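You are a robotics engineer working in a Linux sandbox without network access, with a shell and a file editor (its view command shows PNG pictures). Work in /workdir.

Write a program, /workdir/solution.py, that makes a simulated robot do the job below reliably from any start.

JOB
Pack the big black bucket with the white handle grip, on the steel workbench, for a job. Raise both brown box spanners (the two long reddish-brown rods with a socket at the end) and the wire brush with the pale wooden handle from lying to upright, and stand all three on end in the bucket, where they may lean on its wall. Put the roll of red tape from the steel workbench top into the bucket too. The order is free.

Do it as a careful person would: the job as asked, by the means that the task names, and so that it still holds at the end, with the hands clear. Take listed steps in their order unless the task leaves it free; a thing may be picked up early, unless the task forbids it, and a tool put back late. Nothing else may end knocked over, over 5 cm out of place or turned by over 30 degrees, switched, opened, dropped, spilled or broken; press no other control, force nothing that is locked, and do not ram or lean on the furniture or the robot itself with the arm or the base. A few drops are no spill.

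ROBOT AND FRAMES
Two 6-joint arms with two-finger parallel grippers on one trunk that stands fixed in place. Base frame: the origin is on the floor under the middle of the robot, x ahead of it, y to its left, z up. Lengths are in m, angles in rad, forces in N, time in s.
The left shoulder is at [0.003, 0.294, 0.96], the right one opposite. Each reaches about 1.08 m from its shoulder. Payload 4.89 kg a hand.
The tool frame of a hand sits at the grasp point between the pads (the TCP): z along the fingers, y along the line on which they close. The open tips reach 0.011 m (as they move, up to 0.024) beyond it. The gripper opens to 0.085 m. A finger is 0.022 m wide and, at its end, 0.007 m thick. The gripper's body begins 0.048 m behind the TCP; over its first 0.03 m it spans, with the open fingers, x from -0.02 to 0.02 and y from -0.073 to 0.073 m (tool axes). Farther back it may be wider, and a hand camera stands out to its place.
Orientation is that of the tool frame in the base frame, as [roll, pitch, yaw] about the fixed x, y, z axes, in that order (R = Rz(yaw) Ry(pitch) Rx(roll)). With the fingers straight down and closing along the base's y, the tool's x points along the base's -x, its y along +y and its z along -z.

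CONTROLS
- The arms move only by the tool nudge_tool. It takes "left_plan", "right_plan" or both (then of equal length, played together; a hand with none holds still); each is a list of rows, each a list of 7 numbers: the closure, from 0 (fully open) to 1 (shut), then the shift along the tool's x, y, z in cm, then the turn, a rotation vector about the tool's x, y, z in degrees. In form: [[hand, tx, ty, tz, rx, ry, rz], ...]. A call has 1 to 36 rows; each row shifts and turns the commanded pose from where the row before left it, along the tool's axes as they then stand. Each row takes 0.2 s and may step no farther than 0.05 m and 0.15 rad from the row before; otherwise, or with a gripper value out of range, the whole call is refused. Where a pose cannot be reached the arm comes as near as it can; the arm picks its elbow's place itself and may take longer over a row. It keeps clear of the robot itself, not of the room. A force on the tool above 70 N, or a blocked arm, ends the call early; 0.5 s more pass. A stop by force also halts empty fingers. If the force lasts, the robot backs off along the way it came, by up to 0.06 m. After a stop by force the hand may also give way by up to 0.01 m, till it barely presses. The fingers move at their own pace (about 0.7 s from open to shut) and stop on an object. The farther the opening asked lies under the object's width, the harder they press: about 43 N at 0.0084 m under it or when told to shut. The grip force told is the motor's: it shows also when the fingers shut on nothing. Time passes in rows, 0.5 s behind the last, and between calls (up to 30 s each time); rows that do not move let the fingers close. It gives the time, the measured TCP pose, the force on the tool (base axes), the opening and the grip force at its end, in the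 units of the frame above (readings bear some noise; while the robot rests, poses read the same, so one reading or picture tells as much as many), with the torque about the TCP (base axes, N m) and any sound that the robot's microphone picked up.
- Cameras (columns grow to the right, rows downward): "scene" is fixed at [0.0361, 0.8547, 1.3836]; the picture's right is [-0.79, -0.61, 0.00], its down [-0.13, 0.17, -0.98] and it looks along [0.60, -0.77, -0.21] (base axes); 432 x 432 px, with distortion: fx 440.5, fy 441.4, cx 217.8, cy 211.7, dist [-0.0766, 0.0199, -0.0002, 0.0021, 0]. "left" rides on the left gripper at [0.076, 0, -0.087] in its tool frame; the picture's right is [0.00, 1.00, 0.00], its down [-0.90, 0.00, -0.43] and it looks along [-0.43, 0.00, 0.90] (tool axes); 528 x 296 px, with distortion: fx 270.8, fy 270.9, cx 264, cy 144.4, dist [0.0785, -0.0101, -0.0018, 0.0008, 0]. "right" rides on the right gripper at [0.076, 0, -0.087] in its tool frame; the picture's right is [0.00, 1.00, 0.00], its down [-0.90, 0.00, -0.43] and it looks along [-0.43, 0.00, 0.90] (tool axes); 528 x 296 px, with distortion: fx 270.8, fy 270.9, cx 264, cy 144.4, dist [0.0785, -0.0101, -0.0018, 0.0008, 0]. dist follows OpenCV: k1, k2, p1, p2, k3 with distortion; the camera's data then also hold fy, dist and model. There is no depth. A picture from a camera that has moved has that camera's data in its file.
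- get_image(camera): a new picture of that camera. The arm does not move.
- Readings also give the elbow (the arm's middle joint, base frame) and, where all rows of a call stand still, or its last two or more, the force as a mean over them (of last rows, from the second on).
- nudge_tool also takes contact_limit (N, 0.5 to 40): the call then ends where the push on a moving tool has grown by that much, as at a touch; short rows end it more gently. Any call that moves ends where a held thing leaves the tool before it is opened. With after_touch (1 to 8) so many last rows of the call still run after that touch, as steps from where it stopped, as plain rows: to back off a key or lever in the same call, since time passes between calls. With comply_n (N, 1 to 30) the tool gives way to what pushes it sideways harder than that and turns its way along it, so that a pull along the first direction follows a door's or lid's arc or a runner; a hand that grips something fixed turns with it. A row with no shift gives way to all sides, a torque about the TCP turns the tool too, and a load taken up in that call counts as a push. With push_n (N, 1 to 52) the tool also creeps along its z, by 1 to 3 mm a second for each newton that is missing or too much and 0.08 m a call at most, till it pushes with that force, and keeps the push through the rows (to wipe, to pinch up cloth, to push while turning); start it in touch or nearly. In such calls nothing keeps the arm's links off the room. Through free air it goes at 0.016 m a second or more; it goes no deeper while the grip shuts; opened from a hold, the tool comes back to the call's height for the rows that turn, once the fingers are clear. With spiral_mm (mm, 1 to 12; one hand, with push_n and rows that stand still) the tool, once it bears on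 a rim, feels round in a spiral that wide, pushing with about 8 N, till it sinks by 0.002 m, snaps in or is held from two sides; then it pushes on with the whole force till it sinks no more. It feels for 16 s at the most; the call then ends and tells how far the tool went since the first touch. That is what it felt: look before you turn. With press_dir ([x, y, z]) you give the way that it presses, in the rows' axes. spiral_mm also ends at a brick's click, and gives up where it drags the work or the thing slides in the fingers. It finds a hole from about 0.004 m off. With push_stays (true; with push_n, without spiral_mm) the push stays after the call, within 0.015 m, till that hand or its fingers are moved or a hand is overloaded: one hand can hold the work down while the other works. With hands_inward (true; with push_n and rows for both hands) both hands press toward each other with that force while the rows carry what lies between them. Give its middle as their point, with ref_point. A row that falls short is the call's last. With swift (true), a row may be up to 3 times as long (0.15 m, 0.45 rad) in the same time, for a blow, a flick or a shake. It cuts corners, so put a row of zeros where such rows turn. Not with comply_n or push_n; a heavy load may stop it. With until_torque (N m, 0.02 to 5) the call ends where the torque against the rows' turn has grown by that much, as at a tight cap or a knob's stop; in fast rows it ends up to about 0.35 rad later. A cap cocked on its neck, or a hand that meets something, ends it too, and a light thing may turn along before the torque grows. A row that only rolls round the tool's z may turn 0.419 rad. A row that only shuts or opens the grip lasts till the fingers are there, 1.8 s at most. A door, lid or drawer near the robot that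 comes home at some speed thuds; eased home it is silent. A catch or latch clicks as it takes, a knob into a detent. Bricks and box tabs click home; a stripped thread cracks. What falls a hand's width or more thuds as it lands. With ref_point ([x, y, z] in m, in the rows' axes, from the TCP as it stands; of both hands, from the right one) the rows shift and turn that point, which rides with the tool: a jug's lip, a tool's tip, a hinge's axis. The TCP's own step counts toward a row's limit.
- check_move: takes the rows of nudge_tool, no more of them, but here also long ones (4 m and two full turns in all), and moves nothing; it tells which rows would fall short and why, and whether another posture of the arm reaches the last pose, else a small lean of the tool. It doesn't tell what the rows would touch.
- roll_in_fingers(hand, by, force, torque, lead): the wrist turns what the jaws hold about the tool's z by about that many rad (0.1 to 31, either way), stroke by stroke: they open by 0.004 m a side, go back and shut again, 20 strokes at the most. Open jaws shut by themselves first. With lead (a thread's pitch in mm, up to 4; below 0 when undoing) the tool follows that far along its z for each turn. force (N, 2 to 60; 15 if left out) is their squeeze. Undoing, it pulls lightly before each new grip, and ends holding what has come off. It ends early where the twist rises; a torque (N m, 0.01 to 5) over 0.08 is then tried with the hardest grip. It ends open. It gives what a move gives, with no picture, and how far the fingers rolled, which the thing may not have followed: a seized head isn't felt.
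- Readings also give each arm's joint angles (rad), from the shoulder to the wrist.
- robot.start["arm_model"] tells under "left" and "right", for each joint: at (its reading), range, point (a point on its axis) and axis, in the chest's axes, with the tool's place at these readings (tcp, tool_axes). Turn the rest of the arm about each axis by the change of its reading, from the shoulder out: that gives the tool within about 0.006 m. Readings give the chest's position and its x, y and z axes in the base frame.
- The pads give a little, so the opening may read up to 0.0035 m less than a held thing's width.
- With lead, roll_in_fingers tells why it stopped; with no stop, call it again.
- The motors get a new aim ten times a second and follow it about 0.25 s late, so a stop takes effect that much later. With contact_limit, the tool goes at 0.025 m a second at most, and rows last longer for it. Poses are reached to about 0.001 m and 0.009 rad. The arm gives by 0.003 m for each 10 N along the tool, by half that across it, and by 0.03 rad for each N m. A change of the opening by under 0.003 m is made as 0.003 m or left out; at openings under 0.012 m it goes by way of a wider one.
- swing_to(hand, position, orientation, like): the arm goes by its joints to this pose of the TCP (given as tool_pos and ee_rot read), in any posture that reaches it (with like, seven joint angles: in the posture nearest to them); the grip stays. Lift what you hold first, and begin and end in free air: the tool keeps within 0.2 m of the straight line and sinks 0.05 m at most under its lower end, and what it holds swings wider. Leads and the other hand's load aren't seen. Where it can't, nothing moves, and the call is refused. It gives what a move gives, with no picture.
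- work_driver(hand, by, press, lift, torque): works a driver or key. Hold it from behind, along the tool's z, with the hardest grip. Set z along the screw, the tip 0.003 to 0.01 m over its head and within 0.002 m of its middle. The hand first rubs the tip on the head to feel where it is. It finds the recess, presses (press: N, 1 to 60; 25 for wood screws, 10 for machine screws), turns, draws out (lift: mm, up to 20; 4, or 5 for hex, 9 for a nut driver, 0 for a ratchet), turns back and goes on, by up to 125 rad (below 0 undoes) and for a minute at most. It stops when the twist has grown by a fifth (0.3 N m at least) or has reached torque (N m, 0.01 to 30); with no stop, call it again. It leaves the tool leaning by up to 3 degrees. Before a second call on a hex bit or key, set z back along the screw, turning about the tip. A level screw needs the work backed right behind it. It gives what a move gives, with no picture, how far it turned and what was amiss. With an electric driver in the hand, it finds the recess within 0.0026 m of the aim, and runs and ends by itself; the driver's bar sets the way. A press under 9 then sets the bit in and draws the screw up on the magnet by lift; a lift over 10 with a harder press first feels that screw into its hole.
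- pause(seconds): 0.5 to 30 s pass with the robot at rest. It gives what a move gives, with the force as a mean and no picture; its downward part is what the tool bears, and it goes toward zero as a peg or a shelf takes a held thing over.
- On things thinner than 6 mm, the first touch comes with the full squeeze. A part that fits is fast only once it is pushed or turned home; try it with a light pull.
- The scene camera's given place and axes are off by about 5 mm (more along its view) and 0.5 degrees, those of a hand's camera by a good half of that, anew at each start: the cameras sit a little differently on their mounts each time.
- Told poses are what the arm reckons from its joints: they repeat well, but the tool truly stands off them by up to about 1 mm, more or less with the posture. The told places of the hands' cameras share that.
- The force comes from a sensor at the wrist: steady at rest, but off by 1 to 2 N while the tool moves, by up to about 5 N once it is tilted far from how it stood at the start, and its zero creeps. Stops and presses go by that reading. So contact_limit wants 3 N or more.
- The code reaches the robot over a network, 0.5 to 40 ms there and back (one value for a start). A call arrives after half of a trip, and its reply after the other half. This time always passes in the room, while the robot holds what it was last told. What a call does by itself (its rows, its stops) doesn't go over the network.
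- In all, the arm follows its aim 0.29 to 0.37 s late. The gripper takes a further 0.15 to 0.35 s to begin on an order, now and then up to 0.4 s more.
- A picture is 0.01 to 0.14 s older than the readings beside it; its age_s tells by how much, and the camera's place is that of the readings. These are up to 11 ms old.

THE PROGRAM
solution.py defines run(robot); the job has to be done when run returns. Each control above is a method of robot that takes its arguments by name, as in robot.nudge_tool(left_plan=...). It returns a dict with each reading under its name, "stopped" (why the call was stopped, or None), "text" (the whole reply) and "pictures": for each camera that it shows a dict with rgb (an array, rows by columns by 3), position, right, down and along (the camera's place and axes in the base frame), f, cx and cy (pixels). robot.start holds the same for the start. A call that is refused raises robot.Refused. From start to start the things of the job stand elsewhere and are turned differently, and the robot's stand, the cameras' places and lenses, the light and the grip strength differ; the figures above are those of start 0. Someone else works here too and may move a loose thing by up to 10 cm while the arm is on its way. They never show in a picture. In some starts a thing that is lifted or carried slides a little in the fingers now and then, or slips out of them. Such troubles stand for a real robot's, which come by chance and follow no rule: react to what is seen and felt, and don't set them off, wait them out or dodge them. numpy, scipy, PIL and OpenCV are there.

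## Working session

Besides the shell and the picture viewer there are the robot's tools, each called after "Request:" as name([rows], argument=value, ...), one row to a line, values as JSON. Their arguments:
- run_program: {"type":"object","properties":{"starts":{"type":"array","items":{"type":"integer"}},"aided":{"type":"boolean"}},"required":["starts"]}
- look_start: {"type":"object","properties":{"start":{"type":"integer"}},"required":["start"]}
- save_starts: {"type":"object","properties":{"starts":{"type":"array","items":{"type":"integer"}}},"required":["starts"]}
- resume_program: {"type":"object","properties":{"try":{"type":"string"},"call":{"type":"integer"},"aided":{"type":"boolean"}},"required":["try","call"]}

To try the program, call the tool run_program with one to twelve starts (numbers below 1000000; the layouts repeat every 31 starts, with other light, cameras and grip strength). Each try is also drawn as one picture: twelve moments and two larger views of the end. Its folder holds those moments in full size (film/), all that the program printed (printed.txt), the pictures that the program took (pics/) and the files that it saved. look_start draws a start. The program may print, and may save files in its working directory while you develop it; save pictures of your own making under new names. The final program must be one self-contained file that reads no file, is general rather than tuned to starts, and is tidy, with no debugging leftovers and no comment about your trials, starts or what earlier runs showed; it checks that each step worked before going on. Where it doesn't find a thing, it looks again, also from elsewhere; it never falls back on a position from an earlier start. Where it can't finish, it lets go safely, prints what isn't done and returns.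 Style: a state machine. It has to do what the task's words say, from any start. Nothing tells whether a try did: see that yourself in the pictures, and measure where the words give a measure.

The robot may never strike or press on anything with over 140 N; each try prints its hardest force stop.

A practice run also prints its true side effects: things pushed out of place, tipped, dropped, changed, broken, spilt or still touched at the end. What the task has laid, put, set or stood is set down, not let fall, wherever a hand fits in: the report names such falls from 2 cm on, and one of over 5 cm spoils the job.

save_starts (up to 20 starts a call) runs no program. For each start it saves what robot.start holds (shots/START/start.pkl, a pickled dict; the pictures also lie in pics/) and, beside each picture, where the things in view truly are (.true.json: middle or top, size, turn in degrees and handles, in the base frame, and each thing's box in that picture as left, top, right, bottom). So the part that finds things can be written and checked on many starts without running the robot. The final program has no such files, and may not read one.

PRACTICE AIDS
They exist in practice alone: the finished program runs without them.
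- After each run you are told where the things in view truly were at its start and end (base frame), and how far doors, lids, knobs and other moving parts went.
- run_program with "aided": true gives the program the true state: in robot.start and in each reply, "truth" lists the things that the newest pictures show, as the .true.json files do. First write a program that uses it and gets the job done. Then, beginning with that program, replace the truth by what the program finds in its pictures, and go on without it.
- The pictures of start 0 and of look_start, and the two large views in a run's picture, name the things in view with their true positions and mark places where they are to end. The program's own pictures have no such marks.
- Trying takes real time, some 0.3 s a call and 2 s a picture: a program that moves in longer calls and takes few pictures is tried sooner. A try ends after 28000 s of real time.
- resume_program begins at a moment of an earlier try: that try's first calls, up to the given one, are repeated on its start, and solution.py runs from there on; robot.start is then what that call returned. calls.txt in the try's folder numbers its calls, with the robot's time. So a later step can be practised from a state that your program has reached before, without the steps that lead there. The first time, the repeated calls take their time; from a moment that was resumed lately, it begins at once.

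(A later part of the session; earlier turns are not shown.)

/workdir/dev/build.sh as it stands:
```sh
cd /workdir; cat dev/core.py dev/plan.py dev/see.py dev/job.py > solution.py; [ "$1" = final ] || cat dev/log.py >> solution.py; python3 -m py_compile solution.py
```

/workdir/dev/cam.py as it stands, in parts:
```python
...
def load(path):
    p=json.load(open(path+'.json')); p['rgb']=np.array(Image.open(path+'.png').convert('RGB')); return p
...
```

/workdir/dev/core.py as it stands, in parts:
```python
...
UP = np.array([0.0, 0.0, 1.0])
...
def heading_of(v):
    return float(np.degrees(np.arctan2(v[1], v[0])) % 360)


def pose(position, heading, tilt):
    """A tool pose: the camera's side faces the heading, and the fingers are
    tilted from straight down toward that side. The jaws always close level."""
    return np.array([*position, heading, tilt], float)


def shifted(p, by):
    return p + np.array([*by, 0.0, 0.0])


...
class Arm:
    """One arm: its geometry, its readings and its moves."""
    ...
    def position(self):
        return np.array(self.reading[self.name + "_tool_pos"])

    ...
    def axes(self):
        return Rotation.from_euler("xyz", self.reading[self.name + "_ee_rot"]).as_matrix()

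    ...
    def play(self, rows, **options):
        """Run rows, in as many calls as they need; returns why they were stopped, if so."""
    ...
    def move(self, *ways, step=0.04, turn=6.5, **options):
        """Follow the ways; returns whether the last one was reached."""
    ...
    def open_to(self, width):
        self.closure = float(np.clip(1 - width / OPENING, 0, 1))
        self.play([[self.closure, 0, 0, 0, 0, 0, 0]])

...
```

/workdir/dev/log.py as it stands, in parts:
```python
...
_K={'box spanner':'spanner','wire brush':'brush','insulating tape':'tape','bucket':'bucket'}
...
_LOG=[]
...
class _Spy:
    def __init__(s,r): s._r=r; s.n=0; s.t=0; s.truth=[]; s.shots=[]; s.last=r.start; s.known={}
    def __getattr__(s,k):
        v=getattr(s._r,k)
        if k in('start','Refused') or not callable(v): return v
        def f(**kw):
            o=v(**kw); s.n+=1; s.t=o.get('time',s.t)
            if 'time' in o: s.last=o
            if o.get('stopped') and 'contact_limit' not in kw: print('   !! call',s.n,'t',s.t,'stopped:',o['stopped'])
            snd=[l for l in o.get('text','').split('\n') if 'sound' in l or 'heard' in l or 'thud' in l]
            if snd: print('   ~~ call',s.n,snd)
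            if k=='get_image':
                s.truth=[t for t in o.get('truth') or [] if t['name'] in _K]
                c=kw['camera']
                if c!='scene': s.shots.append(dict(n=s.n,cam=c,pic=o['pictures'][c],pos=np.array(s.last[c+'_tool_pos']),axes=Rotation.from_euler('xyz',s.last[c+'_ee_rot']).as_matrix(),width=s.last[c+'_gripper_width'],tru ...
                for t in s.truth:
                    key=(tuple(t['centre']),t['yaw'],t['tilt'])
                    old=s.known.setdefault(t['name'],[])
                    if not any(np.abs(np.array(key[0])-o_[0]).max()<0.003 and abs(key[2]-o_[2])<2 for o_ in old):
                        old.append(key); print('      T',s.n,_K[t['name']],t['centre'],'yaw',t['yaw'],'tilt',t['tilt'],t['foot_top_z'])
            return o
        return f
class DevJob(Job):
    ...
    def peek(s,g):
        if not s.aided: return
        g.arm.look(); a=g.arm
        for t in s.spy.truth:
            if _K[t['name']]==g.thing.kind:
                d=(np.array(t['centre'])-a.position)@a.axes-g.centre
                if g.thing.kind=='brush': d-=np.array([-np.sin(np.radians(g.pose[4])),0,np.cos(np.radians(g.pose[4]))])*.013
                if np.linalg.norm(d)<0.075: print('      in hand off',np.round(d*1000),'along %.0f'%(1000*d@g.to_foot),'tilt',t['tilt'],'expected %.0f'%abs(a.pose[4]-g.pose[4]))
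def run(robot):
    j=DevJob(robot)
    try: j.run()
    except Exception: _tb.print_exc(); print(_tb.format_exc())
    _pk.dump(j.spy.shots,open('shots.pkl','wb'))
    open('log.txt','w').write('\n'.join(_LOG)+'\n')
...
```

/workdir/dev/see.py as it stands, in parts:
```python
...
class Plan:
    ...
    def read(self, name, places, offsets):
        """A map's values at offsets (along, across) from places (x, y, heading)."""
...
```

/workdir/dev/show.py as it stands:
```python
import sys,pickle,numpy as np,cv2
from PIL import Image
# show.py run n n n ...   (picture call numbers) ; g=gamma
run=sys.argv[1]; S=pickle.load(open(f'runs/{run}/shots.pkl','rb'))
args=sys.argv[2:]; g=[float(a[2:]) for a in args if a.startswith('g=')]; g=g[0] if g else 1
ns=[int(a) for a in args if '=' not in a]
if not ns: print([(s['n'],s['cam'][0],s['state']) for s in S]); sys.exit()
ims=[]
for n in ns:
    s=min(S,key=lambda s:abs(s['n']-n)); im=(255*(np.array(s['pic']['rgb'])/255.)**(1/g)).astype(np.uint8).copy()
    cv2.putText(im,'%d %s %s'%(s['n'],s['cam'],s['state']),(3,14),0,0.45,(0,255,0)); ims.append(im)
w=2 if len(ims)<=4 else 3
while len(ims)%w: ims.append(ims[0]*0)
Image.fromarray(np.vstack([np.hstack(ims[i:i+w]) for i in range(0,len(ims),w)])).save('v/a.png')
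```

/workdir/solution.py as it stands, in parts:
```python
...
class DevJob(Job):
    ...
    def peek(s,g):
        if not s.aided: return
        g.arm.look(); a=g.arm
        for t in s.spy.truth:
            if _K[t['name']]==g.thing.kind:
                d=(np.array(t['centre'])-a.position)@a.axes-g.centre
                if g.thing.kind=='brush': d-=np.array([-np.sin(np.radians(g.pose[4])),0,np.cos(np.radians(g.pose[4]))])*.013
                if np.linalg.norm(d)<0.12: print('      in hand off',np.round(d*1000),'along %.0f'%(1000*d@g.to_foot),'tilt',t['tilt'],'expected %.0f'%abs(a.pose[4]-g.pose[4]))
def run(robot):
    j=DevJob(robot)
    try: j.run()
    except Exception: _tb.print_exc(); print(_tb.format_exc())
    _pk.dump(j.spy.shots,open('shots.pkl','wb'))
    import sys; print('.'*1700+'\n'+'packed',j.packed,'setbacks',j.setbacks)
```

```bash
cd /workdir
python3 - <<'E'
s=open('dev/log.py').read()
s=s.replace("class _Spy:","import builtins as _bi\n_LOG=[]\ndef print(*a): _LOG.append(' '.join(str(x) for x in a))\nclass _Spy:")
a=s.index("    import sys; print(")
s=s[:a]+"    open('log.txt','w').write('\\n'.join(_LOG)+'\\n')\n    _bi.print('packed',j.packed,'setbacks',j.setbacks,'CRASH' if any('Traceback' in l for l in _LOG) else '')\n"
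s=s.replace("""            for t in s.spy.truth""","""            for t in s.spy.truth""")
s=s.replace("if np.linalg.norm(d)<0.12:","if np.linalg.norm(d)<0.075:")
open('dev/log.py','w').write(s)
E
for s in 1 2 3 4 5 6; do echo "== $s"; grep -v '^\.\.\.' runs/012_start$s/printed.txt | grep -B1 -E 'Setback|!!|~~' | grep -v '^--' | cut -c1-130 | head -24; done
```

```text
== 1
[24 50s] width 0.0584
   !! call 25 t 52.5 stopped: stopped in row 8 (right hand): the held thing left the tool; the commanded pose is now the measured 
Setback: stopped in row 8 (right hand): the held thing left the tool; the commanded pose is now the measured one
[168 330s] width 0.0184
   !! call 169 t 331.4 stopped: stopped in row 4 (left hand): the held thing left the tool; the commanded pose is now the measured
Setback: stopped in row 4 (left hand): the held thing left the tool; the commanded pose is now the measured one
== 2
[124 238s] width 0.0184
   !! call 125 t 239.3 stopped: stopped in row 6 (right hand): the held thing left the tool; the commanded pose is now the measure
Setback: stopped in row 6 (right hand): the held thing left the tool; the commanded pose is now the measured one
[150 288s] width 0.0184
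   !! call 151 t 290.3 stopped: stopped in row 6 (right hand): the held thing left the tool; the commanded pose is now the measure
Setback: stopped in row 6 (right hand): the held thing left the tool; the commanded pose is now the measured one
[178 342s] travel right [ 0.66 -0.25  1.07 90.   20.  ] 1 0.049
   !! call 180 t 344.6 stopped: stopped in row 3 (right hand): the held thing left the tool; the commanded pose is now the measure
   ~~ call 180 ['heard: thud']
Setback: stopped in row 3 (right hand): the held thing left the tool; the commanded pose is now the measured one
[208 402s] travel left [  0.63   0.36   1.37 270.   -46.  ] 3 0.041
   !! call 209 t 404.8 stopped: stopped in row 8 (left hand): the held thing left the tool; the commanded pose is now the measured
   ~~ call 209 ['heard: thud']
Setback: stopped in row 8 (left hand): the held thing left the tool; the commanded pose is now the measured one
[252 483s] travel left [  0.63   0.36   1.37 270.   -46.  ] 3 0.043
   !! call 253 t 485.1 stopped: stopped in row 7 (left hand): the held thing left the tool; the commanded pose is now the measured
   ~~ call 253 ['heard: thud']
Setback: stopped in row 7 (left hand): the held thing left the tool; the commanded pose is now the measured one
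[328 635s] travel right [  0.66  -0.25   1.07 270.    20.  ] 1 0.049
   !! call 329 t 636.3 stopped: stopped in row 4 (right hand): the held thing left the tool; the commanded pose is now the measure
   ~~ call 329 ['heard: thud']
Setback: stopped in row 4 (right hand): the held thing left the tool; the commanded pose is now the measured one
== 3
[74 145s] width 0.0299
   !! call 75 t 146.3 stopped: stopped in row 5 (right hand): the held thing left the tool; the commanded pose is now the measured
Setback: stopped in row 5 (right hand): the held thing left the tool; the commanded pose is now the measured one
[95 188s] refind None
Setback: the brush at (0.676, -0.127) is no longer there
[113 228s] refind None
Setback: the brush at (0.676, -0.127) is no longer there
[131 267s] refind None
Setback: the brush at (0.681, -0.126) is no longer there
[149 304s] refind None
Setback: the brush at (0.676, -0.127) is no longer there
[167 343s] refind None
Setback: the brush at (0.676, -0.127) is no longer there
[185 381s] refind None
Setback: the brush at (0.681, -0.127) is no longer there
[203 420s] refind None
Setback: the brush at (0.676, -0.128) is no longer there
== 4
== 5
== 6
[24 50s] width 0.0177
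Setback: the tape is not in the fingers
```

```bash
cd /workdir; for s in 1 2 4 5 6; do echo "== $s"; grep -E '\] (way|set|laid|width|insert|lay_down)|in hand off \[ ?-?[0-9]\.|in hand off \[ ?-?[12][0-9]\. +-?[0-9]\.' runs/012_start$s/printed.txt | sed -E 's/ +in hand off//; s/along [-0-9]+ //; s/expected /e/; s/\[[0-9]+ [0-9]+s\] //; s/ +/ /g' | tr '\n' '|' | cut -c1-2600; echo; done
```

```text
== 1
width 0.0584|width 0.0592| [ 4. -1. -1.] tilt 1 e0|lay_down| [ 3. 0. -2.] tilt 0 e0|laid [0.0003 0.0001 0.0006 0.0956 0.2115] True 0.0592|width 0.0605| [-3. 0. 0.] tilt 0 e0|insert|way [ 0.691 0.337 0.892 153. 20.5 ] room 0.006| [-5. -0. 1.] tilt 34 e34| [-4. -1. 1.] tilt 34 e34|set [ 0.0003 0.0001 0.002 0.0627 -0.2173] True 0.0579 [-0.8, -0.2, 0.7]| [-4. 0. 1.] tilt 33 e34| [-15. -0. 13.] tilt 0 e34|width 0.0301| [10. 0. 3.] tilt 1 e0|lay_down| [11. 0. 3.] tilt 0 e0|laid [ 0.0002 0.0002 -0.0002 0.2673 -0.233 ] True 0.0301|width 0.02| [-0. -0. -1.] tilt 0 e0|insert|way [ 0.751 0.291 1.037 120. -36. ] room 0.014| [-1. -1. -1.] tilt 86 e86| [-1. -1. -2.] tilt 82 e82|set [-0. 0.0011 0.0004 -0.0875 0.0753] True 0.02 [0.6, -0.1, 1.5]| [-1. 0. -1.] tilt 76 e76| [-7. 0. 4.] tilt 72 e76|width 0.0184| [ 6. -0. 3.] tilt 3 e0|lay_down| [5. 0. 3.] tilt 8 e0|laid [ 0.0007 -0.0003 0.0007 -0.0836 -0.2903] True 0.0179|width 0.0184|width 0.0184| [-9. 0. -7.] tilt 32 e0|insert|way [ 0.712 0.431 1.036 270. -36. ] room 0.015| [-9. -0. -6.] tilt 86 e86| [-9. 0. -6.] tilt 83 e82|set [-0.0002 0.0009 -0.0115 0.157 -0.3255] True 0.0184 [0.4, -1.2, -3.9]| [-9. -0. -7.] tilt 77 e76| [-13. -1. -3.] tilt 76 e76|width 0.0184| [ 7. -0. 3.] tilt 2 e0|lay_down| [7. 0. 2.] tilt 1 e0|laid [ 0.0011 0.0001 -0.0001 0.2536 -0.1184] True 0.0184|width 0.0184| [-16. 0. -13.] tilt 1 e0|insert|way [ 0.781 0.377 1.036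 195. -36. ] room 0.007| [-21. 0. -3.] tilt 43 e86| [-20. -0. -3.] tilt 40 e83|set [-0.015 -0.0042 0.066 -0.0686 -3.3049] True 0.0176 [-0.2, 0.1, -4.4]| [-21. -0. -3.] tilt 37 e79| [12. -4. 75.] tilt 83 e79|packed ['tape', 'brush', 'spanner', 'spanner'] setbacks 2|

== 2
width 0.0626| [-1. -0. 0.] tilt 0 e0|lay_down| [-1. 0. 1.] tilt 0 e0|laid [ 0.0006 -0.0002 0.0004 -0.0576 -0.1146] True 0.0626|width 0.0626| [-1. -0. 0.] tilt 1 e0|insert|way [ 0.638 0.337 0.892 153. 20.5 ] room 0.006| [-1. -0. -1.] tilt 35 e35| [-1. 1. -0.] tilt 34 e34|set [-0.0003 0. 0.0005 -0.0519 -0.2173] True 0.0619 [-0.1, 0.3, -1.4]| [-2. -0. -1.] tilt 28 e34| [-3. 6. 17.] tilt 0 e34|width 0.0299| [6. 0. 2.] tilt 0 e0|lay_down| [ 7. -0. 3.] tilt 1 e0|laid [-0.0005 -0.0008 0.0001 -0.0164 0.3973] True 0.0299|width 0.0197| [-4. -0. -3.] tilt 1 e0|insert|way [ 0.7 0.29 1.037 120. -36. ] room 0.014| [-4. 0. -3.] tilt 86 e86| [-3. 0. -3.] tilt 82 e82|set [-0.0009 -0.0004 -0.0017 -0.363 -0.2109] True 0.0197 [1.4, -1.0, 0.9]| [-3. -1. -3.] tilt 76 e76| [-8. -0. 1.] tilt 74 e76|width 0.0184|width 0.0184|width 0.0184| [6. 0. 2.] tilt 72 e0|lay_down|width 0.0184| [-6. -0. -4.] tilt 179 e0|insert|way [ 0.66 0.429 1.036 270. -36. ] room 0.015|width 0.0184| [5. 1. 1.] tilt 178 e0|lay_down| [5. 0. 2.] tilt 174 e0|laid [ 0.0007 -0.0011 0.0001 -0.0014 -0.0038] True 0.0184|width 0.0184| [-3. -1. -2.] tilt 179 e0|insert|way [ 0.66 0.429 1.036 270. -36. ] room 0.015|width 0.0184| [ 2. -1. 1.] tilt 179 e0|lay_down| [ 2. -1. 2.] tilt 179 e0|laid [ 0.001 0. 0.0003 -0.1697 -0.1183] True 0.0184|width 0.0184| [-6. -0. -4.] tilt 179 e0|insert|way [ 0.661 0.429 1.036 270. -36. ] room 0.015| [-6. 0. -3.] tilt 94 e86| [-6. -0. -3.] tilt 98 e82|set [ 0.0002 -0.0001 -0.0067 0.5178 -0.3255] True 0.0184 [-0.3, 1.3, -1.3]| [-6. -0.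 -3.] tilt 104 e76| [-10. -1. 2.] tilt 107 e76|width 0.0184| [5. 0. 2.] tilt 144 e0|lay_down|width 0.0184| [6. 1. 1.] tilt 73 e0|lay_down| [6. 1. 1.] tilt 73 e0|laid [ 0.0002 -0.0001 -0.0009 0.0233 -0.0038] True 0.0184|width 0.0184| [-1. 0. -1.] tilt 68 e0|insert|way [ 0.73 0.376 1.036 195. -36. ] room 0.009| [-1. 0. -2.] tilt 88 e86| [-1. 0. -1.] tilt 88 e82|set [-0.0008 -0.0005 -0.0024 0.0494 0.1901] True 0.0184 [1.4, 1.1, 0.1]| [-1. 0. -1.] tilt 85 e76| [-6. -2. 4.] tilt 85 e76|packed ['tape', 'brush', 'spanner', 'spanner'] setbacks 6|

== 4
width 0.0612| [ 2. -0. -0.] tilt 0 e0|lay_down| [ 2. 0. -0.] tilt 0 e0|laid [ 0.0001 0.0003 -0.0002 0.0919 0.1146] True 0.0609|width 0.0619| [ 7. -0. -2.] tilt 0 e0|insert|way [ 0.64 0.39 0.892 153. 20.5 ] room 0.006| [ 8. -1. -3.] tilt 33 e35| [ 8. -1. -2.] tilt 33 e34|set [-0.0003 0. -0.0041 0.0117 0.0119] True 0.0598 [0.3, 1.1, -0.3]| [ 9. -1. -2.] tilt 27 e35| [ 7. -4. 13.] tilt 0 e35|width 0.0301| [ 4. -0. 1.] tilt 0 e0|lay_down| [ 2. -0. 7.] tilt 2 e0|laid [-0.0011 -0.0017 0.0043 0.099 -0.1184] True 0.0301|width 0.0196| [-6. -1. -6.] tilt 1 e0|insert|way [ 0.699 0.345 1.037 120. -36. ] room 0.014| [-7. -1. -5.] tilt 88 e86| [-7. -1. -5.] tilt 84 e82|set [ 0.0009 -0.0004 -0.0049 -0.05 0.0182] True 0.0196 [-0.5, -1.1, 0.8]| [-7. -1. -5.] tilt 78 e76|width 0.0185| [4. 0. 1.] tilt 1 e0|lay_down| [ 4. -0. 3.] tilt 2 e0|laid [ 0.0004 -0.0003 0.0009 -0.0798 -0.0038] True 0.0185|width 0.0185| [ 1. -0. 7.] tilt 15 e0|insert|way [ 0.66 0.484 1.036 270. -36. ] room 0.018| [1. 0. 7.] tilt 101 e86| [1. 1. 6.] tilt 97 e82|set [-0.0002 -0.0007 0.0073 0.0891 -0.3828] True 0.0185 [-0.9, 0.7, -3.5]| [2. 1. 7.] tilt 91 e76| [-0. 3. 9.] tilt 90 e76|width 0.0185| [4. 0. 2.] tilt 2 e0|lay_down| [ 4. -0. 2.] tilt 5 e0|laid [-0.0011 -0.0001 0.0007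 0.024 0.3973] True 0.0185|width 0.0185| [ 1. -1. 6.] tilt 15 e0|insert|way [ 0.728 0.432 1.036 195. -36. ] room 0.006| [ 2. -0. 5.] tilt 101 e86| [ 2. -0. 5.] tilt 96 e82|set [-0.0001 -0.0002 0.0057 0.1229 -0.3828] True 0.0185 [-1.2, -1.3, -3.7]| [2. 0. 5.] tilt 91 e76| [1. 1. 6.] tilt 90 e76|packed ['tape', 'brush', 'spanner', 'spanner'] setbacks 0|

== 5
width 0.0589| [2. 0. 0.] tilt 0 e0|lay_down| [1. 0. 0.] tilt 0 e0|laid [-0.0002 -0.0007 0.0004 0.1822 -0.0115] True 0.0589|width 0.0619| [-0. -0. -0.] tilt 1 e0|insert|way [ 0.69 0.338 0.892 153. 20.5 ] room 0.006| [-1. -0. 0.] tilt 35 e35| [-1. -0. -0.] tilt 35 e35|set [ 0. -0.0001 0.001 -0.1329 0.0692] True 0.0619 [-0.9, 0.1, 0.3]| [0. 0. 0.] tilt 33 e35| [-3. -1. 17.] tilt 0 e35|width 0.03| [13. -0. 4.] tilt 1 e0|lay_down| [13. 0. 5.] tilt 1 e0|laid [-0.0008 0.0008 0. -0.1308 0.2827] True 0.03|width 0.0198| [-10. -0. -8.] tilt 1 e0|insert|way [ 0.75 0.291 1.037 120. -36. ] room 0.014| [-10. 0. -8.] tilt 86 e86| [-10. -0. -8.] tilt 82 e82|set [ 0.0005 0.0006 -0.0099 -0.0288 0.0755] True 0.0198 [0.6, 1.6, 0.4]| [-9. -0. -8.] tilt 76 e76| [-13. -1. -5.] tilt 74 e76|width 0.0182| [5. 0. 2.] tilt 2 e0|lay_down| [5. 0. 3.] tilt 2 e0|laid [-0.0002 -0.0005 0.0002 -0.1861 0.1108] True 0.0182|width 0.0182| [-10. 0. -9.] tilt 3 e0|insert|way [ 0.712 0.43 1.036 270. -36. ] room 0.018| [-9. -0. -8.] tilt 86 e86| [-9. -0. -8.] tilt 83 e83|set [ 0.0004 -0.0003 -0.0131 0.0497 0.3047] True 0.0182 [-1.9, -0.8, -0.9]| [-9. -0. -9.] tilt 76 e76| [-15. -1. -4.] tilt 74 e76|width 0.0186| [1. 0. 2.] tilt 2 e0|lay_down| [1. 0. 1.] tilt 1 e0|laid [ 0.0005 -0.0002 0. 0.0153 0.0651] True 0.0182|width 0.0182| [-6. 0. -4.] tilt 0 e0|insert|way [ 0.781 0.377 1.036 195. -36. ] room 0.010| [-5. -0. -4.] tilt 86 e86| [-6. -1. -4.] tilt 83 e82|set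 [ 0.0004 0. -0.0073 -0.073 0.1328] True 0.0182 [0.4, -0.3, -2.5]| [-6. -0. -5.] tilt 76 e76| [-9. -0. -1.] tilt 74 e76|packed ['tape', 'brush', 'spanner', 'spanner'] setbacks 0|

== 6
width 0.0177|width 0.0608| [ 6. 0. -1.] tilt 0 e0|lay_down| [ 6. -1. -2.] tilt 0 e0|laid [ 0.0004 0.0002 0.0001 -0.1226 -0.1834] True 0.0605|width 0.062| [-0. -0. -0.] tilt 1 e0|insert|way [ 0.691 0.34 0.892 153. 20.5 ] room 0.006| [-1. -0. 1.] tilt 35 e34| [-0. 0. -0.] tilt 35 e34|set [ 0.0003 -0.0005 0.001 0.1062 -0.1027] True 0.062 [0.6, -0.9, -0.7]| [-0. -0. 0.] tilt 30 e34| [-4. 1. 16.] tilt 0 e34|width 0.0301| [5. 1. 2.] tilt 1 e0|lay_down| [5. 0. 2.] tilt 0 e0|laid [0.0007 0.0005 0. 0.1184 0.1108] True 0.0301|width 0.0201| [1. 0. 1.] tilt 0 e0|insert|way [ 0.751 0.294 1.037 120. -36. ] room 0.014| [ 2. -0. 0.] tilt 86 e86| [ 1. -0. 1.] tilt 82 e82|set [ 0.0001 0.0003 0.0036 -0.0736 0.0182] True 0.0201 [0.2, 0.1, 1.2]| [2. 0. 1.] tilt 76 e76| [-6. 1. 8.] tilt 71 e76|width 0.0183| [ 1. -0. 1.] tilt 1 e0|lay_down| [ 1. -0. 1.] tilt 1 e0|laid [ 0.0008 0.0003 0. -0.1146 0.1108] True 0.0183|width 0.0183| [0. 0. 1.] tilt 2 e0|insert|way [ 0.712 0.433 1.036 270. -36. ] room 0.015| [ 1. -0. 1.] tilt 86 e86| [0. 0. 1.] tilt 82 e82|set [-0.0003 0.0006 -0.0002 -0.1799 0.0182] True 0.0183 [1.6, -0.2, -3.4]| [ 0. 0. -0.] tilt 75 e76| [-3. 1. 5.] tilt 73 e76|width 0.0183| [5. 0. 2.] tilt 2 e0|lay_down| [ 5. -0. 3.] tilt 2 e0|laid [ 0.0006 -0.0003 0.0002 -0.1212 -0.0037] True 0.0183|width 0.0183| [-1. 0. -1.] tilt 2 e0|insert|way [ 0.782 0.381 1.036 195. -36. ] room 0.007| [-1. -0. -1.] tilt 86 e86| [-1. -1. -2.] tilt 82 e82|set [-0.0003 0.0004 -0.0021 -0.1993 0.19 ] True 0.0183 [1.1, -0.7, -2.3]| [-1. 0. -1.] tilt 75 e76| [-4. -0. 2.] tilt 74 e76|packed ['tape', 'brush', 'spanner', 'spanner'] setbacks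 1|
```

```bash
cd /workdir; cat dev/core.py > solution.py; cat >> solution.py <<'E'
def run(robot):
    np.set_printoptions(suppress=True,precision=1)
    a=Arm(robot,'right'); a.closure=1.0; out=[]
    def rep(tag):
        o=robot.get_image(camera='right'); t=min([t for t in o['truth'] if t['name']=='box spanner'],key=lambda t:np.linalg.norm(t['centre']-a.position))
        r=a.reading
        out.append('%s t%.1f z%.4f w%.4f G%.1f F%s M%s off%s zr%s %s'%(tag,r['time'],a.position[2],a.width,r['right_gripper_force'],r['right_wrist_force'],r['right_moment'],np.round(1000*(np.array(t['centre'])-a.position)@a.axes),t['foot_top_z'],'STOP' if r['stopped'] else ''))
    a.play([[1,0,0,0,0,0,0]]*3); rep('start')
    down=-UP@a.axes
    for i in range(4):
        a.play([[1,*(0.15*down),0,0,0]]+[[1,0,0,0,0,0,0]]*3); rep('press')
    a.play([[1,*(-0.7*down),0,0,0]]+[[1,0,0,0,0,0,0]]*3); rep('up')
    for i in range(3):
        a.play([[1,0,0,0,0,2,0]]+[[1,0,0,0,0,0,0]]*3); rep('pivot')
    a.play([[1,0,0,0,0,-6,0]]+[[1,0,0,0,0,0,0]]*3); rep('back')
    for i in range(12):
        a.play([[1,*(-1.5*down),0,0,0]]*1); rep('lift')
    open('log.txt','w').write('\n'.join(out))
E
```

```text
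(no output)
```

Request:
resume_program(try="012_start2", call=124, aided=true)

```text
start 2: the program ran to its end; ended at 262 s after 44 calls; force stops 0; side effects: none; picture: runs/013_start2/film.png
truly, at the start (base frame, m): box spanner middle [0.76, -0.415, 0.865], turned -90.0 degrees; bucket middle [0.66, 0.36, 0.982], turned -90.0 degrees; box spanner middle [0.76, -0.085, 0.865], turned -90.0 degrees; wire brush middle [0.667, -0.174, 0.87], turned 83.0 degrees; insulating tape middle [0.625, 0.109, 0.859], turned 56.0 degrees; bucket handle middle [0.527, 0.36, 1.088], turned to 93.0 degrees (shut 93.0, open -93.0)
truly, at the end (base frame, m): box spanner middle [0.763, -0.416, 0.865], turned -90.0 degrees; bucket middle [0.66, 0.36, 0.982], turned -90.0 degrees; box spanner middle [0.76, -0.085, 0.865], turned -90.0 degrees; wire brush middle [0.706, 0.276, 0.986], turned 120.0 degrees; insulating tape middle [0.63, 0.347, 0.863], turned -106.0 degrees; channel rail middle [0.86, -0.41, 0.87], turned -82.0 degrees; industrial plug middle [0.856, -0.235, 0.878], turned -80.0 degrees; bucket handle middle [0.527, 0.36, 1.088], turned to 93.0 degrees (shut 93.0, open -93.0); fuse middle [0.96, -0.33, 0.87], turned -30.0 degrees; carton flap middle [1.007, -0.549, 0.966], turned to 20.0 degrees (shut -90.0, open 172.0); open carton middle [0.94, -0.58, 0.885], turned -65.0 degrees; bench vice jaw middle [0.614, -0.68, 0.953], slid to 0.06 (shut 0.0, open 0.08); shackle middle [1.022, -0.47, 0.857], turned -50.0 degrees; cable gland middle [0.95, -0.22, 0.872], turned -90.0 degrees; brass nipple middle [0.85, -0.12, 0.88], turned -90.0 degrees; right workbench drawer middle [0.777, -0.22, 0.705], slid to 0.0 (shut 0.0, open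 0.36)
truly, parts that move: bucket handle turns from 93 (shut) to -93 (open) degrees: 93 at the start, 93 to 93 on the way, 93 at the end; bench vice jaw slides from 0 (shut) to 80 (open) mm: 60 at the start, 60 to 60 on the way, 60 at the end; ball valve lever turns from 0 (shut) to 90 (open) degrees: 0 at the start, 0 to 0 on the way, 0 at the end; left workbench drawer slides from 0 (shut) to 360 (open) mm: 0 at the start, 0 to 0 on the way, 0 at the end; right workbench drawer slides from 0 (shut) to 360 (open) mm: 0 at the start, 0 to 0 on the way, 0 at the end; carton flap turns from -90 (shut) to 172 (open) degrees: 115.6 at the start, 20 to 115.6 on the way, 20 at the end; carton flap turns from -90 (shut) to 172 (open) degrees: 115.6 at the start, 115.6 to 115.6 on the way, 115.6 at the end; carton flap turns from -90 (shut) to 172 (open) degrees: 125.5 at the start, 125.5 to 125.5 on the way, 125.5 at the end
```

```bash
cd /workdir; cat runs/013_start2/log.txt
```

```text
start t239.0 z0.8789 w0.0184 G37.0 F[0.6, 0.3, 1.5] M[-0.11, -0.03, -0.03] off[ 1.  0. 15.] zr[0.849, 0.881] 
press t240.4 z0.8789 w0.0184 G36.9 F[-0.1, 0.3, 4.3] M[-0.1, 0.0, -0.05] off[ 1.  0. 15.] zr[0.849, 0.881] 
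press t241.8 z0.8789 w0.0184 G36.5 F[-0.8, 0.8, 8.4] M[-0.18, 0.06, -0.04] off[ 1.  0. 15.] zr[0.849, 0.881] 
press t243.2 z0.8789 w0.0184 G37.0 F[-1.4, 0.5, 10.7] M[0.04, 0.11, 0.05] off[ 1.  0. 15.] zr[0.849, 0.881] 
press t244.6 z0.8789 w0.0184 G36.9 F[-1.9, 1.1, 14.6] M[-0.07, 0.12, -0.02] off[ 1.  0. 15.] zr[0.849, 0.881] 
up t246.0 z0.8789 w0.0184 G36.8 F[0.1, -0.4, -1.1] M[-0.1, 0.01, -0.05] off[ 1.  0. 15.] zr[0.849, 0.881] 
pivot t247.4 z0.8793 w0.0184 G36.8 F[-0.4, 0.6, -0.9] M[-0.5, -0.03, -0.06] off[ 1.  0. 16.] zr[0.849, 0.882] 
pivot t248.8 z0.8796 w0.0184 G36.8 F[0.0, -0.2, -0.6] M[-0.47, -0.03, 0.01] off[ 1.  1. 15.] zr[0.849, 0.883] 
pivot t250.2 z0.8795 w0.0184 G37.3 F[-0.4, -0.6, -1.4] M[-0.35, -0.05, -0.04] off[ 1.  1. 15.] zr[0.849, 0.884] 
back t251.6 z0.8796 w0.0184 G36.9 F[0.4, -0.6, -0.8] M[0.17, 0.07, 0.02] off[ 1.  1. 15.] zr[0.85, 0.881] 
lift t252.6 z0.8948 w0.0184 G37.3 F[-0.3, 0.3, -3.3] M[-0.14, -0.03, -0.04] off[ 1.  1. 15.] zr[0.863, 0.898] 
lift t253.4 z0.9095 w0.0184 G37.0 F[0.2, 0.5, -3.5] M[-0.18, 0.04, -0.01] off[ 1.  1. 16.] zr[0.878, 0.912] 
lift t254.2 z0.9251 w0.0000 G22.8 F[-0.6, 0.3, 1.5] M[-0.1, -0.07, -0.04] off[-15.   1.  58.] zr[0.849, 0.881] STOP
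lift t255.1 z0.9397 w0.0000 G22.4 F[0.6, 0.2, 0.7] M[-0.06, 0.1, 0.01] off[-20.   1.  72.] zr[0.849, 0.881] 
lift t255.8 z0.9548 w0.0000 G21.8 F[0.3, 0.8, 0.7] M[-0.15, 0.05, 0.0] off[-25.   0.  86.] zr[0.849, 0.881] 
lift t256.7 z0.9699 w0.0000 G22.0 F[0.1, -0.1, 1.3] M[-0.07, 0.01, -0.02] off[-30.   0. 101.] zr[0.849, 0.881] 
lift t257.4 z0.9846 w0.0000 G22.0 F[0.1, 0.3, 1.4] M[-0.11, 0.01, -0.02] off[-35.   0. 114.] zr[0.849, 0.881] 
lift t258.3 z1.0004 w0.0000 G22.6 F[-0.1, 0.8, 1.0] M[-0.16, -0.01, -0.03] off[-41.   1. 129.] zr[0.849, 0.881] 
lift t259.1 z1.0149 w0.0000 G22.6 F[0.6, -0.5, 0.0] M[0.05, 0.1, 0.01] off[-46.   1. 143.] zr[0.849, 0.881] 
lift t259.8 z1.0297 w0.0000 G22.9 F[0.1, 0.2, 1.2] M[-0.1, 0.01, -0.02] off[-51.   0. 157.] zr[0.849, 0.881] 
lift t260.8 z1.0450 w0.0000 G22.6 F[-0.1, 0.5, 1.1] M[-0.12, -0.02, -0.03] off[-56.   0. 171.] zr[0.849, 0.881] 
lift t261.6 z1.0597 w0.0000 G22.1 F[0.7, 0.1, 1.1] M[-0.08, 0.11, 0.02] off[-61.  -0. 185.] zr[0.849, 0.881] 
```

```bash
cd /workdir; cat dev/core.py > solution.py; cat >> solution.py <<'E'
def run(robot):
    np.set_printoptions(suppress=True,precision=1)
    a=Arm(robot,'right'); a.closure=1.0; out=[]
    a.pose[4]=20; a.pose[3]=heading_of(np.cross(a.axes[:, 1], -UP))
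    def rep(tag):
        o=robot.get_image(camera='right'); t=min([t for t in o['truth'] if t['name']=='box spanner'],key=lambda t:np.linalg.norm(t['centre']-a.position))
        r=a.reading
        out.append('%s t%.1f z%.4f w%.4f G%.1f F%s M%s off%s zr%s %s'%(tag,r['time'],a.position[2],a.width,r['right_gripper_force'],r['right_wrist_force'],r['right_moment'],np.round(1000*(np.array(t['centre'])-a.position)@a.axes),t['foot_top_z'],'STOP' if r['stopped'] else ''))
    a.open_to(0.028)
    p=a.pose.copy(); p[4]=0; p[2]=0.882; p[1]=-0.415; a.move(p); rep('up')
    p[2]=0.865; a.move(p,step=0.005,contact_limit=4); rep('touch')
    a.move(shifted(a.pose,0.002*UP)); a.open_to(0); rep('shut')
    for i in range(6):
        a.move(shifted(a.pose,0.015*UP)); rep('lift')
    for i in range(14):
        if a.width<0.01: break
        a.move(shifted(a.pose,[0,0.05 if i%2 else -0.05,0])); rep('side')
    open('log.txt','w').write('\n'.join(out))
E
```

```text
(no output)
```

Request:
resume_program(try="012_start2", call=124, aided=true)

```text
start 2: the program ran to its end; ended at 249 s after 20 calls; force stops 0; side effects: none; picture: runs/014_start2/film.png
truly, at the start (base frame, m): box spanner middle [0.76, -0.415, 0.865], turned -90.0 degrees; bucket middle [0.66, 0.36, 0.982], turned -90.0 degrees; box spanner middle [0.76, -0.085, 0.865], turned -90.0 degrees; wire brush middle [0.667, -0.174, 0.87], turned 83.0 degrees; insulating tape middle [0.625, 0.109, 0.859], turned 56.0 degrees; bucket handle middle [0.527, 0.36, 1.088], turned to 93.0 degrees (shut 93.0, open -93.0)
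truly, at the end (base frame, m): box spanner middle [0.79, -0.414, 0.865], turned -90.0 degrees; bucket middle [0.66, 0.36, 0.982], turned -90.0 degrees; box spanner middle [0.76, -0.085, 0.865], turned -90.0 degrees; wire brush middle [0.706, 0.276, 0.986], turned 120.0 degrees; channel rail middle [0.86, -0.41, 0.87], turned -82.0 degrees; industrial plug middle [0.856, -0.235, 0.878], turned -80.0 degrees; fuse middle [0.96, -0.33, 0.87], turned -30.0 degrees; open carton middle [0.94, -0.58, 0.885], turned -65.0 degrees; carton flap middle [1.007, -0.549, 0.966], turned to 20.0 degrees (shut -90.0, open 172.0); shackle middle [1.022, -0.47, 0.857], turned -50.0 degrees; cable gland middle [0.95, -0.22, 0.872], turned -90.0 degrees; bucket handle middle [0.527, 0.36, 1.088], turned to 93.0 degrees (shut 93.0, open -93.0); bench vice jaw middle [0.614, -0.68, 0.953], slid to 0.06 (shut 0.0, open 0.08); brass nipple middle [0.85, -0.12, 0.88], turned -90.0 degrees; right workbench drawer middle [0.777, -0.22, 0.705], slid to 0.0 (shut 0.0, open 0.36); bench vice screw middle [0.474, -0.68, 0.874], turned to 3600.0 degrees (shut 0.0, open 4800.0)
truly, parts that move: bucket handle turns from 93 (shut) to -93 (open) degrees: 93 at the start, 93 to 93 on the way, 93 at the end; right workbench drawer slides from 0 (shut) to 360 (open) mm: 0 at the start, 0 to 0 on the way, 0 at the end; carton flap turns from -90 (shut) to 172 (open) degrees: 20 at the start, 20 to 20 on the way, 20 at the end; bench vice jaw slides from 0 (shut) to 80 (open) mm: 60 at the start, 60 to 60 on the way, 60 at the end; bench vice screw turns from 0 (shut) to 4800 (open) degrees: 3600 at the start, 3600 to 3600 on the way, 3600 at the end
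```

```bash
cd /workdir; cat runs/014_start2/log.txt
```

```text
up t240.2 z0.8827 w0.0275 G0.1 F[0.1, 0.4, 1.3] M[-0.08, 0.03, 0.0] off[-1.  0. 18.] zr[0.849, 0.881] 
touch t241.5 z0.8731 w0.0275 G0.1 F[-0.2, 0.5, 3.1] M[-0.05, 0.07, -0.01] off[-0.  1.  8.] zr[0.849, 0.881] STOP
shut t243.7 z0.8750 w0.0184 G36.6 F[0.4, 0.9, 1.2] M[-0.11, 0.02, 0.01] off[ 1.  1. 10.] zr[0.848, 0.881] 
lift t244.7 z0.8899 w0.0184 G36.8 F[-0.3, 0.7, -3.3] M[-0.12, -0.03, -0.02] off[ 1.  0. 10.] zr[0.864, 0.895] 
lift t245.6 z0.9049 w0.0184 G36.9 F[-0.2, 0.9, -3.6] M[-0.16, -0.02, 0.0] off[-0.  1. 11.] zr[0.879, 0.91] 
lift t246.7 z0.9202 w0.0000 G29.8 F[0.4, 0.5, 1.1] M[-0.07, 0.06, -0.01] off[ 1. 31. 55.] zr[0.843, 0.886] STOP
lift t247.5 z0.9341 w0.0000 G30.3 F[0.3, 0.2, 0.8] M[-0.04, 0.05, -0.02] off[ 1. 29. 69.] zr[0.844, 0.885] 
lift t248.3 z0.9499 w0.0000 G29.9 F[0.0, 0.4, 1.4] M[-0.08, 0.0, 0.0] off[ 1. 29. 85.] zr[0.844, 0.885] 
lift t249.1 z0.9648 w0.0000 G29.7 F[-0.1, 0.5, 0.3] M[-0.08, -0.03, 0.0] off[  1.  29. 100.] zr[0.844, 0.885] 
```

```bash
cd /workdir
sed -n '/approach/,/choose/p' runs/012_start6/printed.txt | grep -v travel | head -20 | cut -c1-140; grep ' T .*brush' runs/012_start3/printed.txt; python3 dev/show.py 012_start6 19 21 39 | tail -1; cp v/a.png v/b.png;  python3 dev/show.py 012_start3 88 90 95; python3 -c "
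from PIL import Image
import numpy as np
a=np.array(Image.open('v/a.png'));b=np.array(Image.open('v/b.png'))
f=lambda x:np.hstack([x[:296],x[296:,:528]])
Image.fromarray(np.vstack([f(b),f(a)])).save('v/a.png')"
```

```text
[16 36s] approach
[19 43s] refind tape at (0.772, 0.125) 1 s0.72
[21 45s] refind tape at (0.772, 0.127) 2 s0.70
[21 45s] grip
[24 50s] width 0.0177
Setback: the tape is not in the fingers
[24 50s] recover
[27 55s] inspect
      T 31 tape [0.807, 0.127, 0.859] yaw 163.0 tilt 0 [0.85, 0.869]
[31 65s] bucket [0.7101 0.362  0.    ] 0.680426777096245
[34 75s] bucket [0.715  0.3601 0.    ] 0.6401347716511355
[34 75s] survey
[41 87s] things ['tape at (0.810, 0.127) 3 s0.62', 'brush at (0.714, -0.082) 95 s0.88', 'spanner at (0.749, -0.442) 85 s0.81', 'spanner at (
[41 87s] choose
[41 87s] approach
[44 93s] refind tape at (0.812, 0.128) 5 s0.73
[46 94s] refind tape at (0.812, 0.131) 1 s0.72
[46 94s] grip
[49 100s] width 0.0608
      T 51 tape [0.777, 0.101, 1.049] yaw 163.0 tilt 0 [1.039, 1.058]
      T 2 brush [0.632, -0.132, 0.87] yaw -83.0 tilt 0 [0.85, 0.89]
      T 82 brush [0.692, -0.125, 0.868] yaw -83.0 tilt 178 [0.845, 0.891]
```

View /workdir/v/a.png

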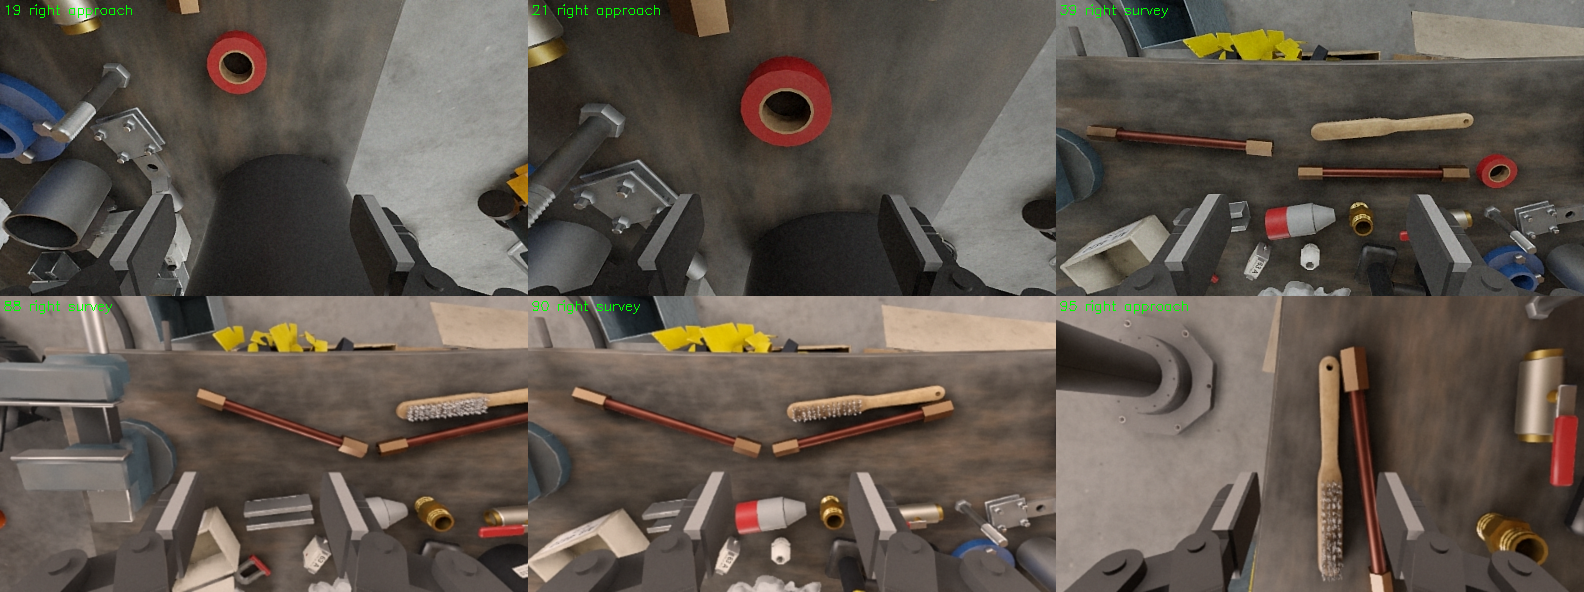

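```bash
cd /workdir
python3 - <<'E'
import pickle,numpy as np
from PIL import Image
rows=[]
for k in (0,1):
  ims=[]
  for s in (1,2,4,5):
    S=[x for x in pickle.load(open(f'runs/012_start{s}/shots.pkl','rb')) if x['state']=='inspect']
    im=np.array(S[-2+k]['pic']['rgb'])[10:270,135:395]
    ims.append(np.array(Image.fromarray((255*(im/255.)**(1/1.3)).astype(np.uint8)).resize((390,390),Image.LANCZOS)))
  rows.append(np.hstack(ims))
Image.fromarray(np.vstack(rows)).save('v/a.png')
E
```

```text
(no output)
```

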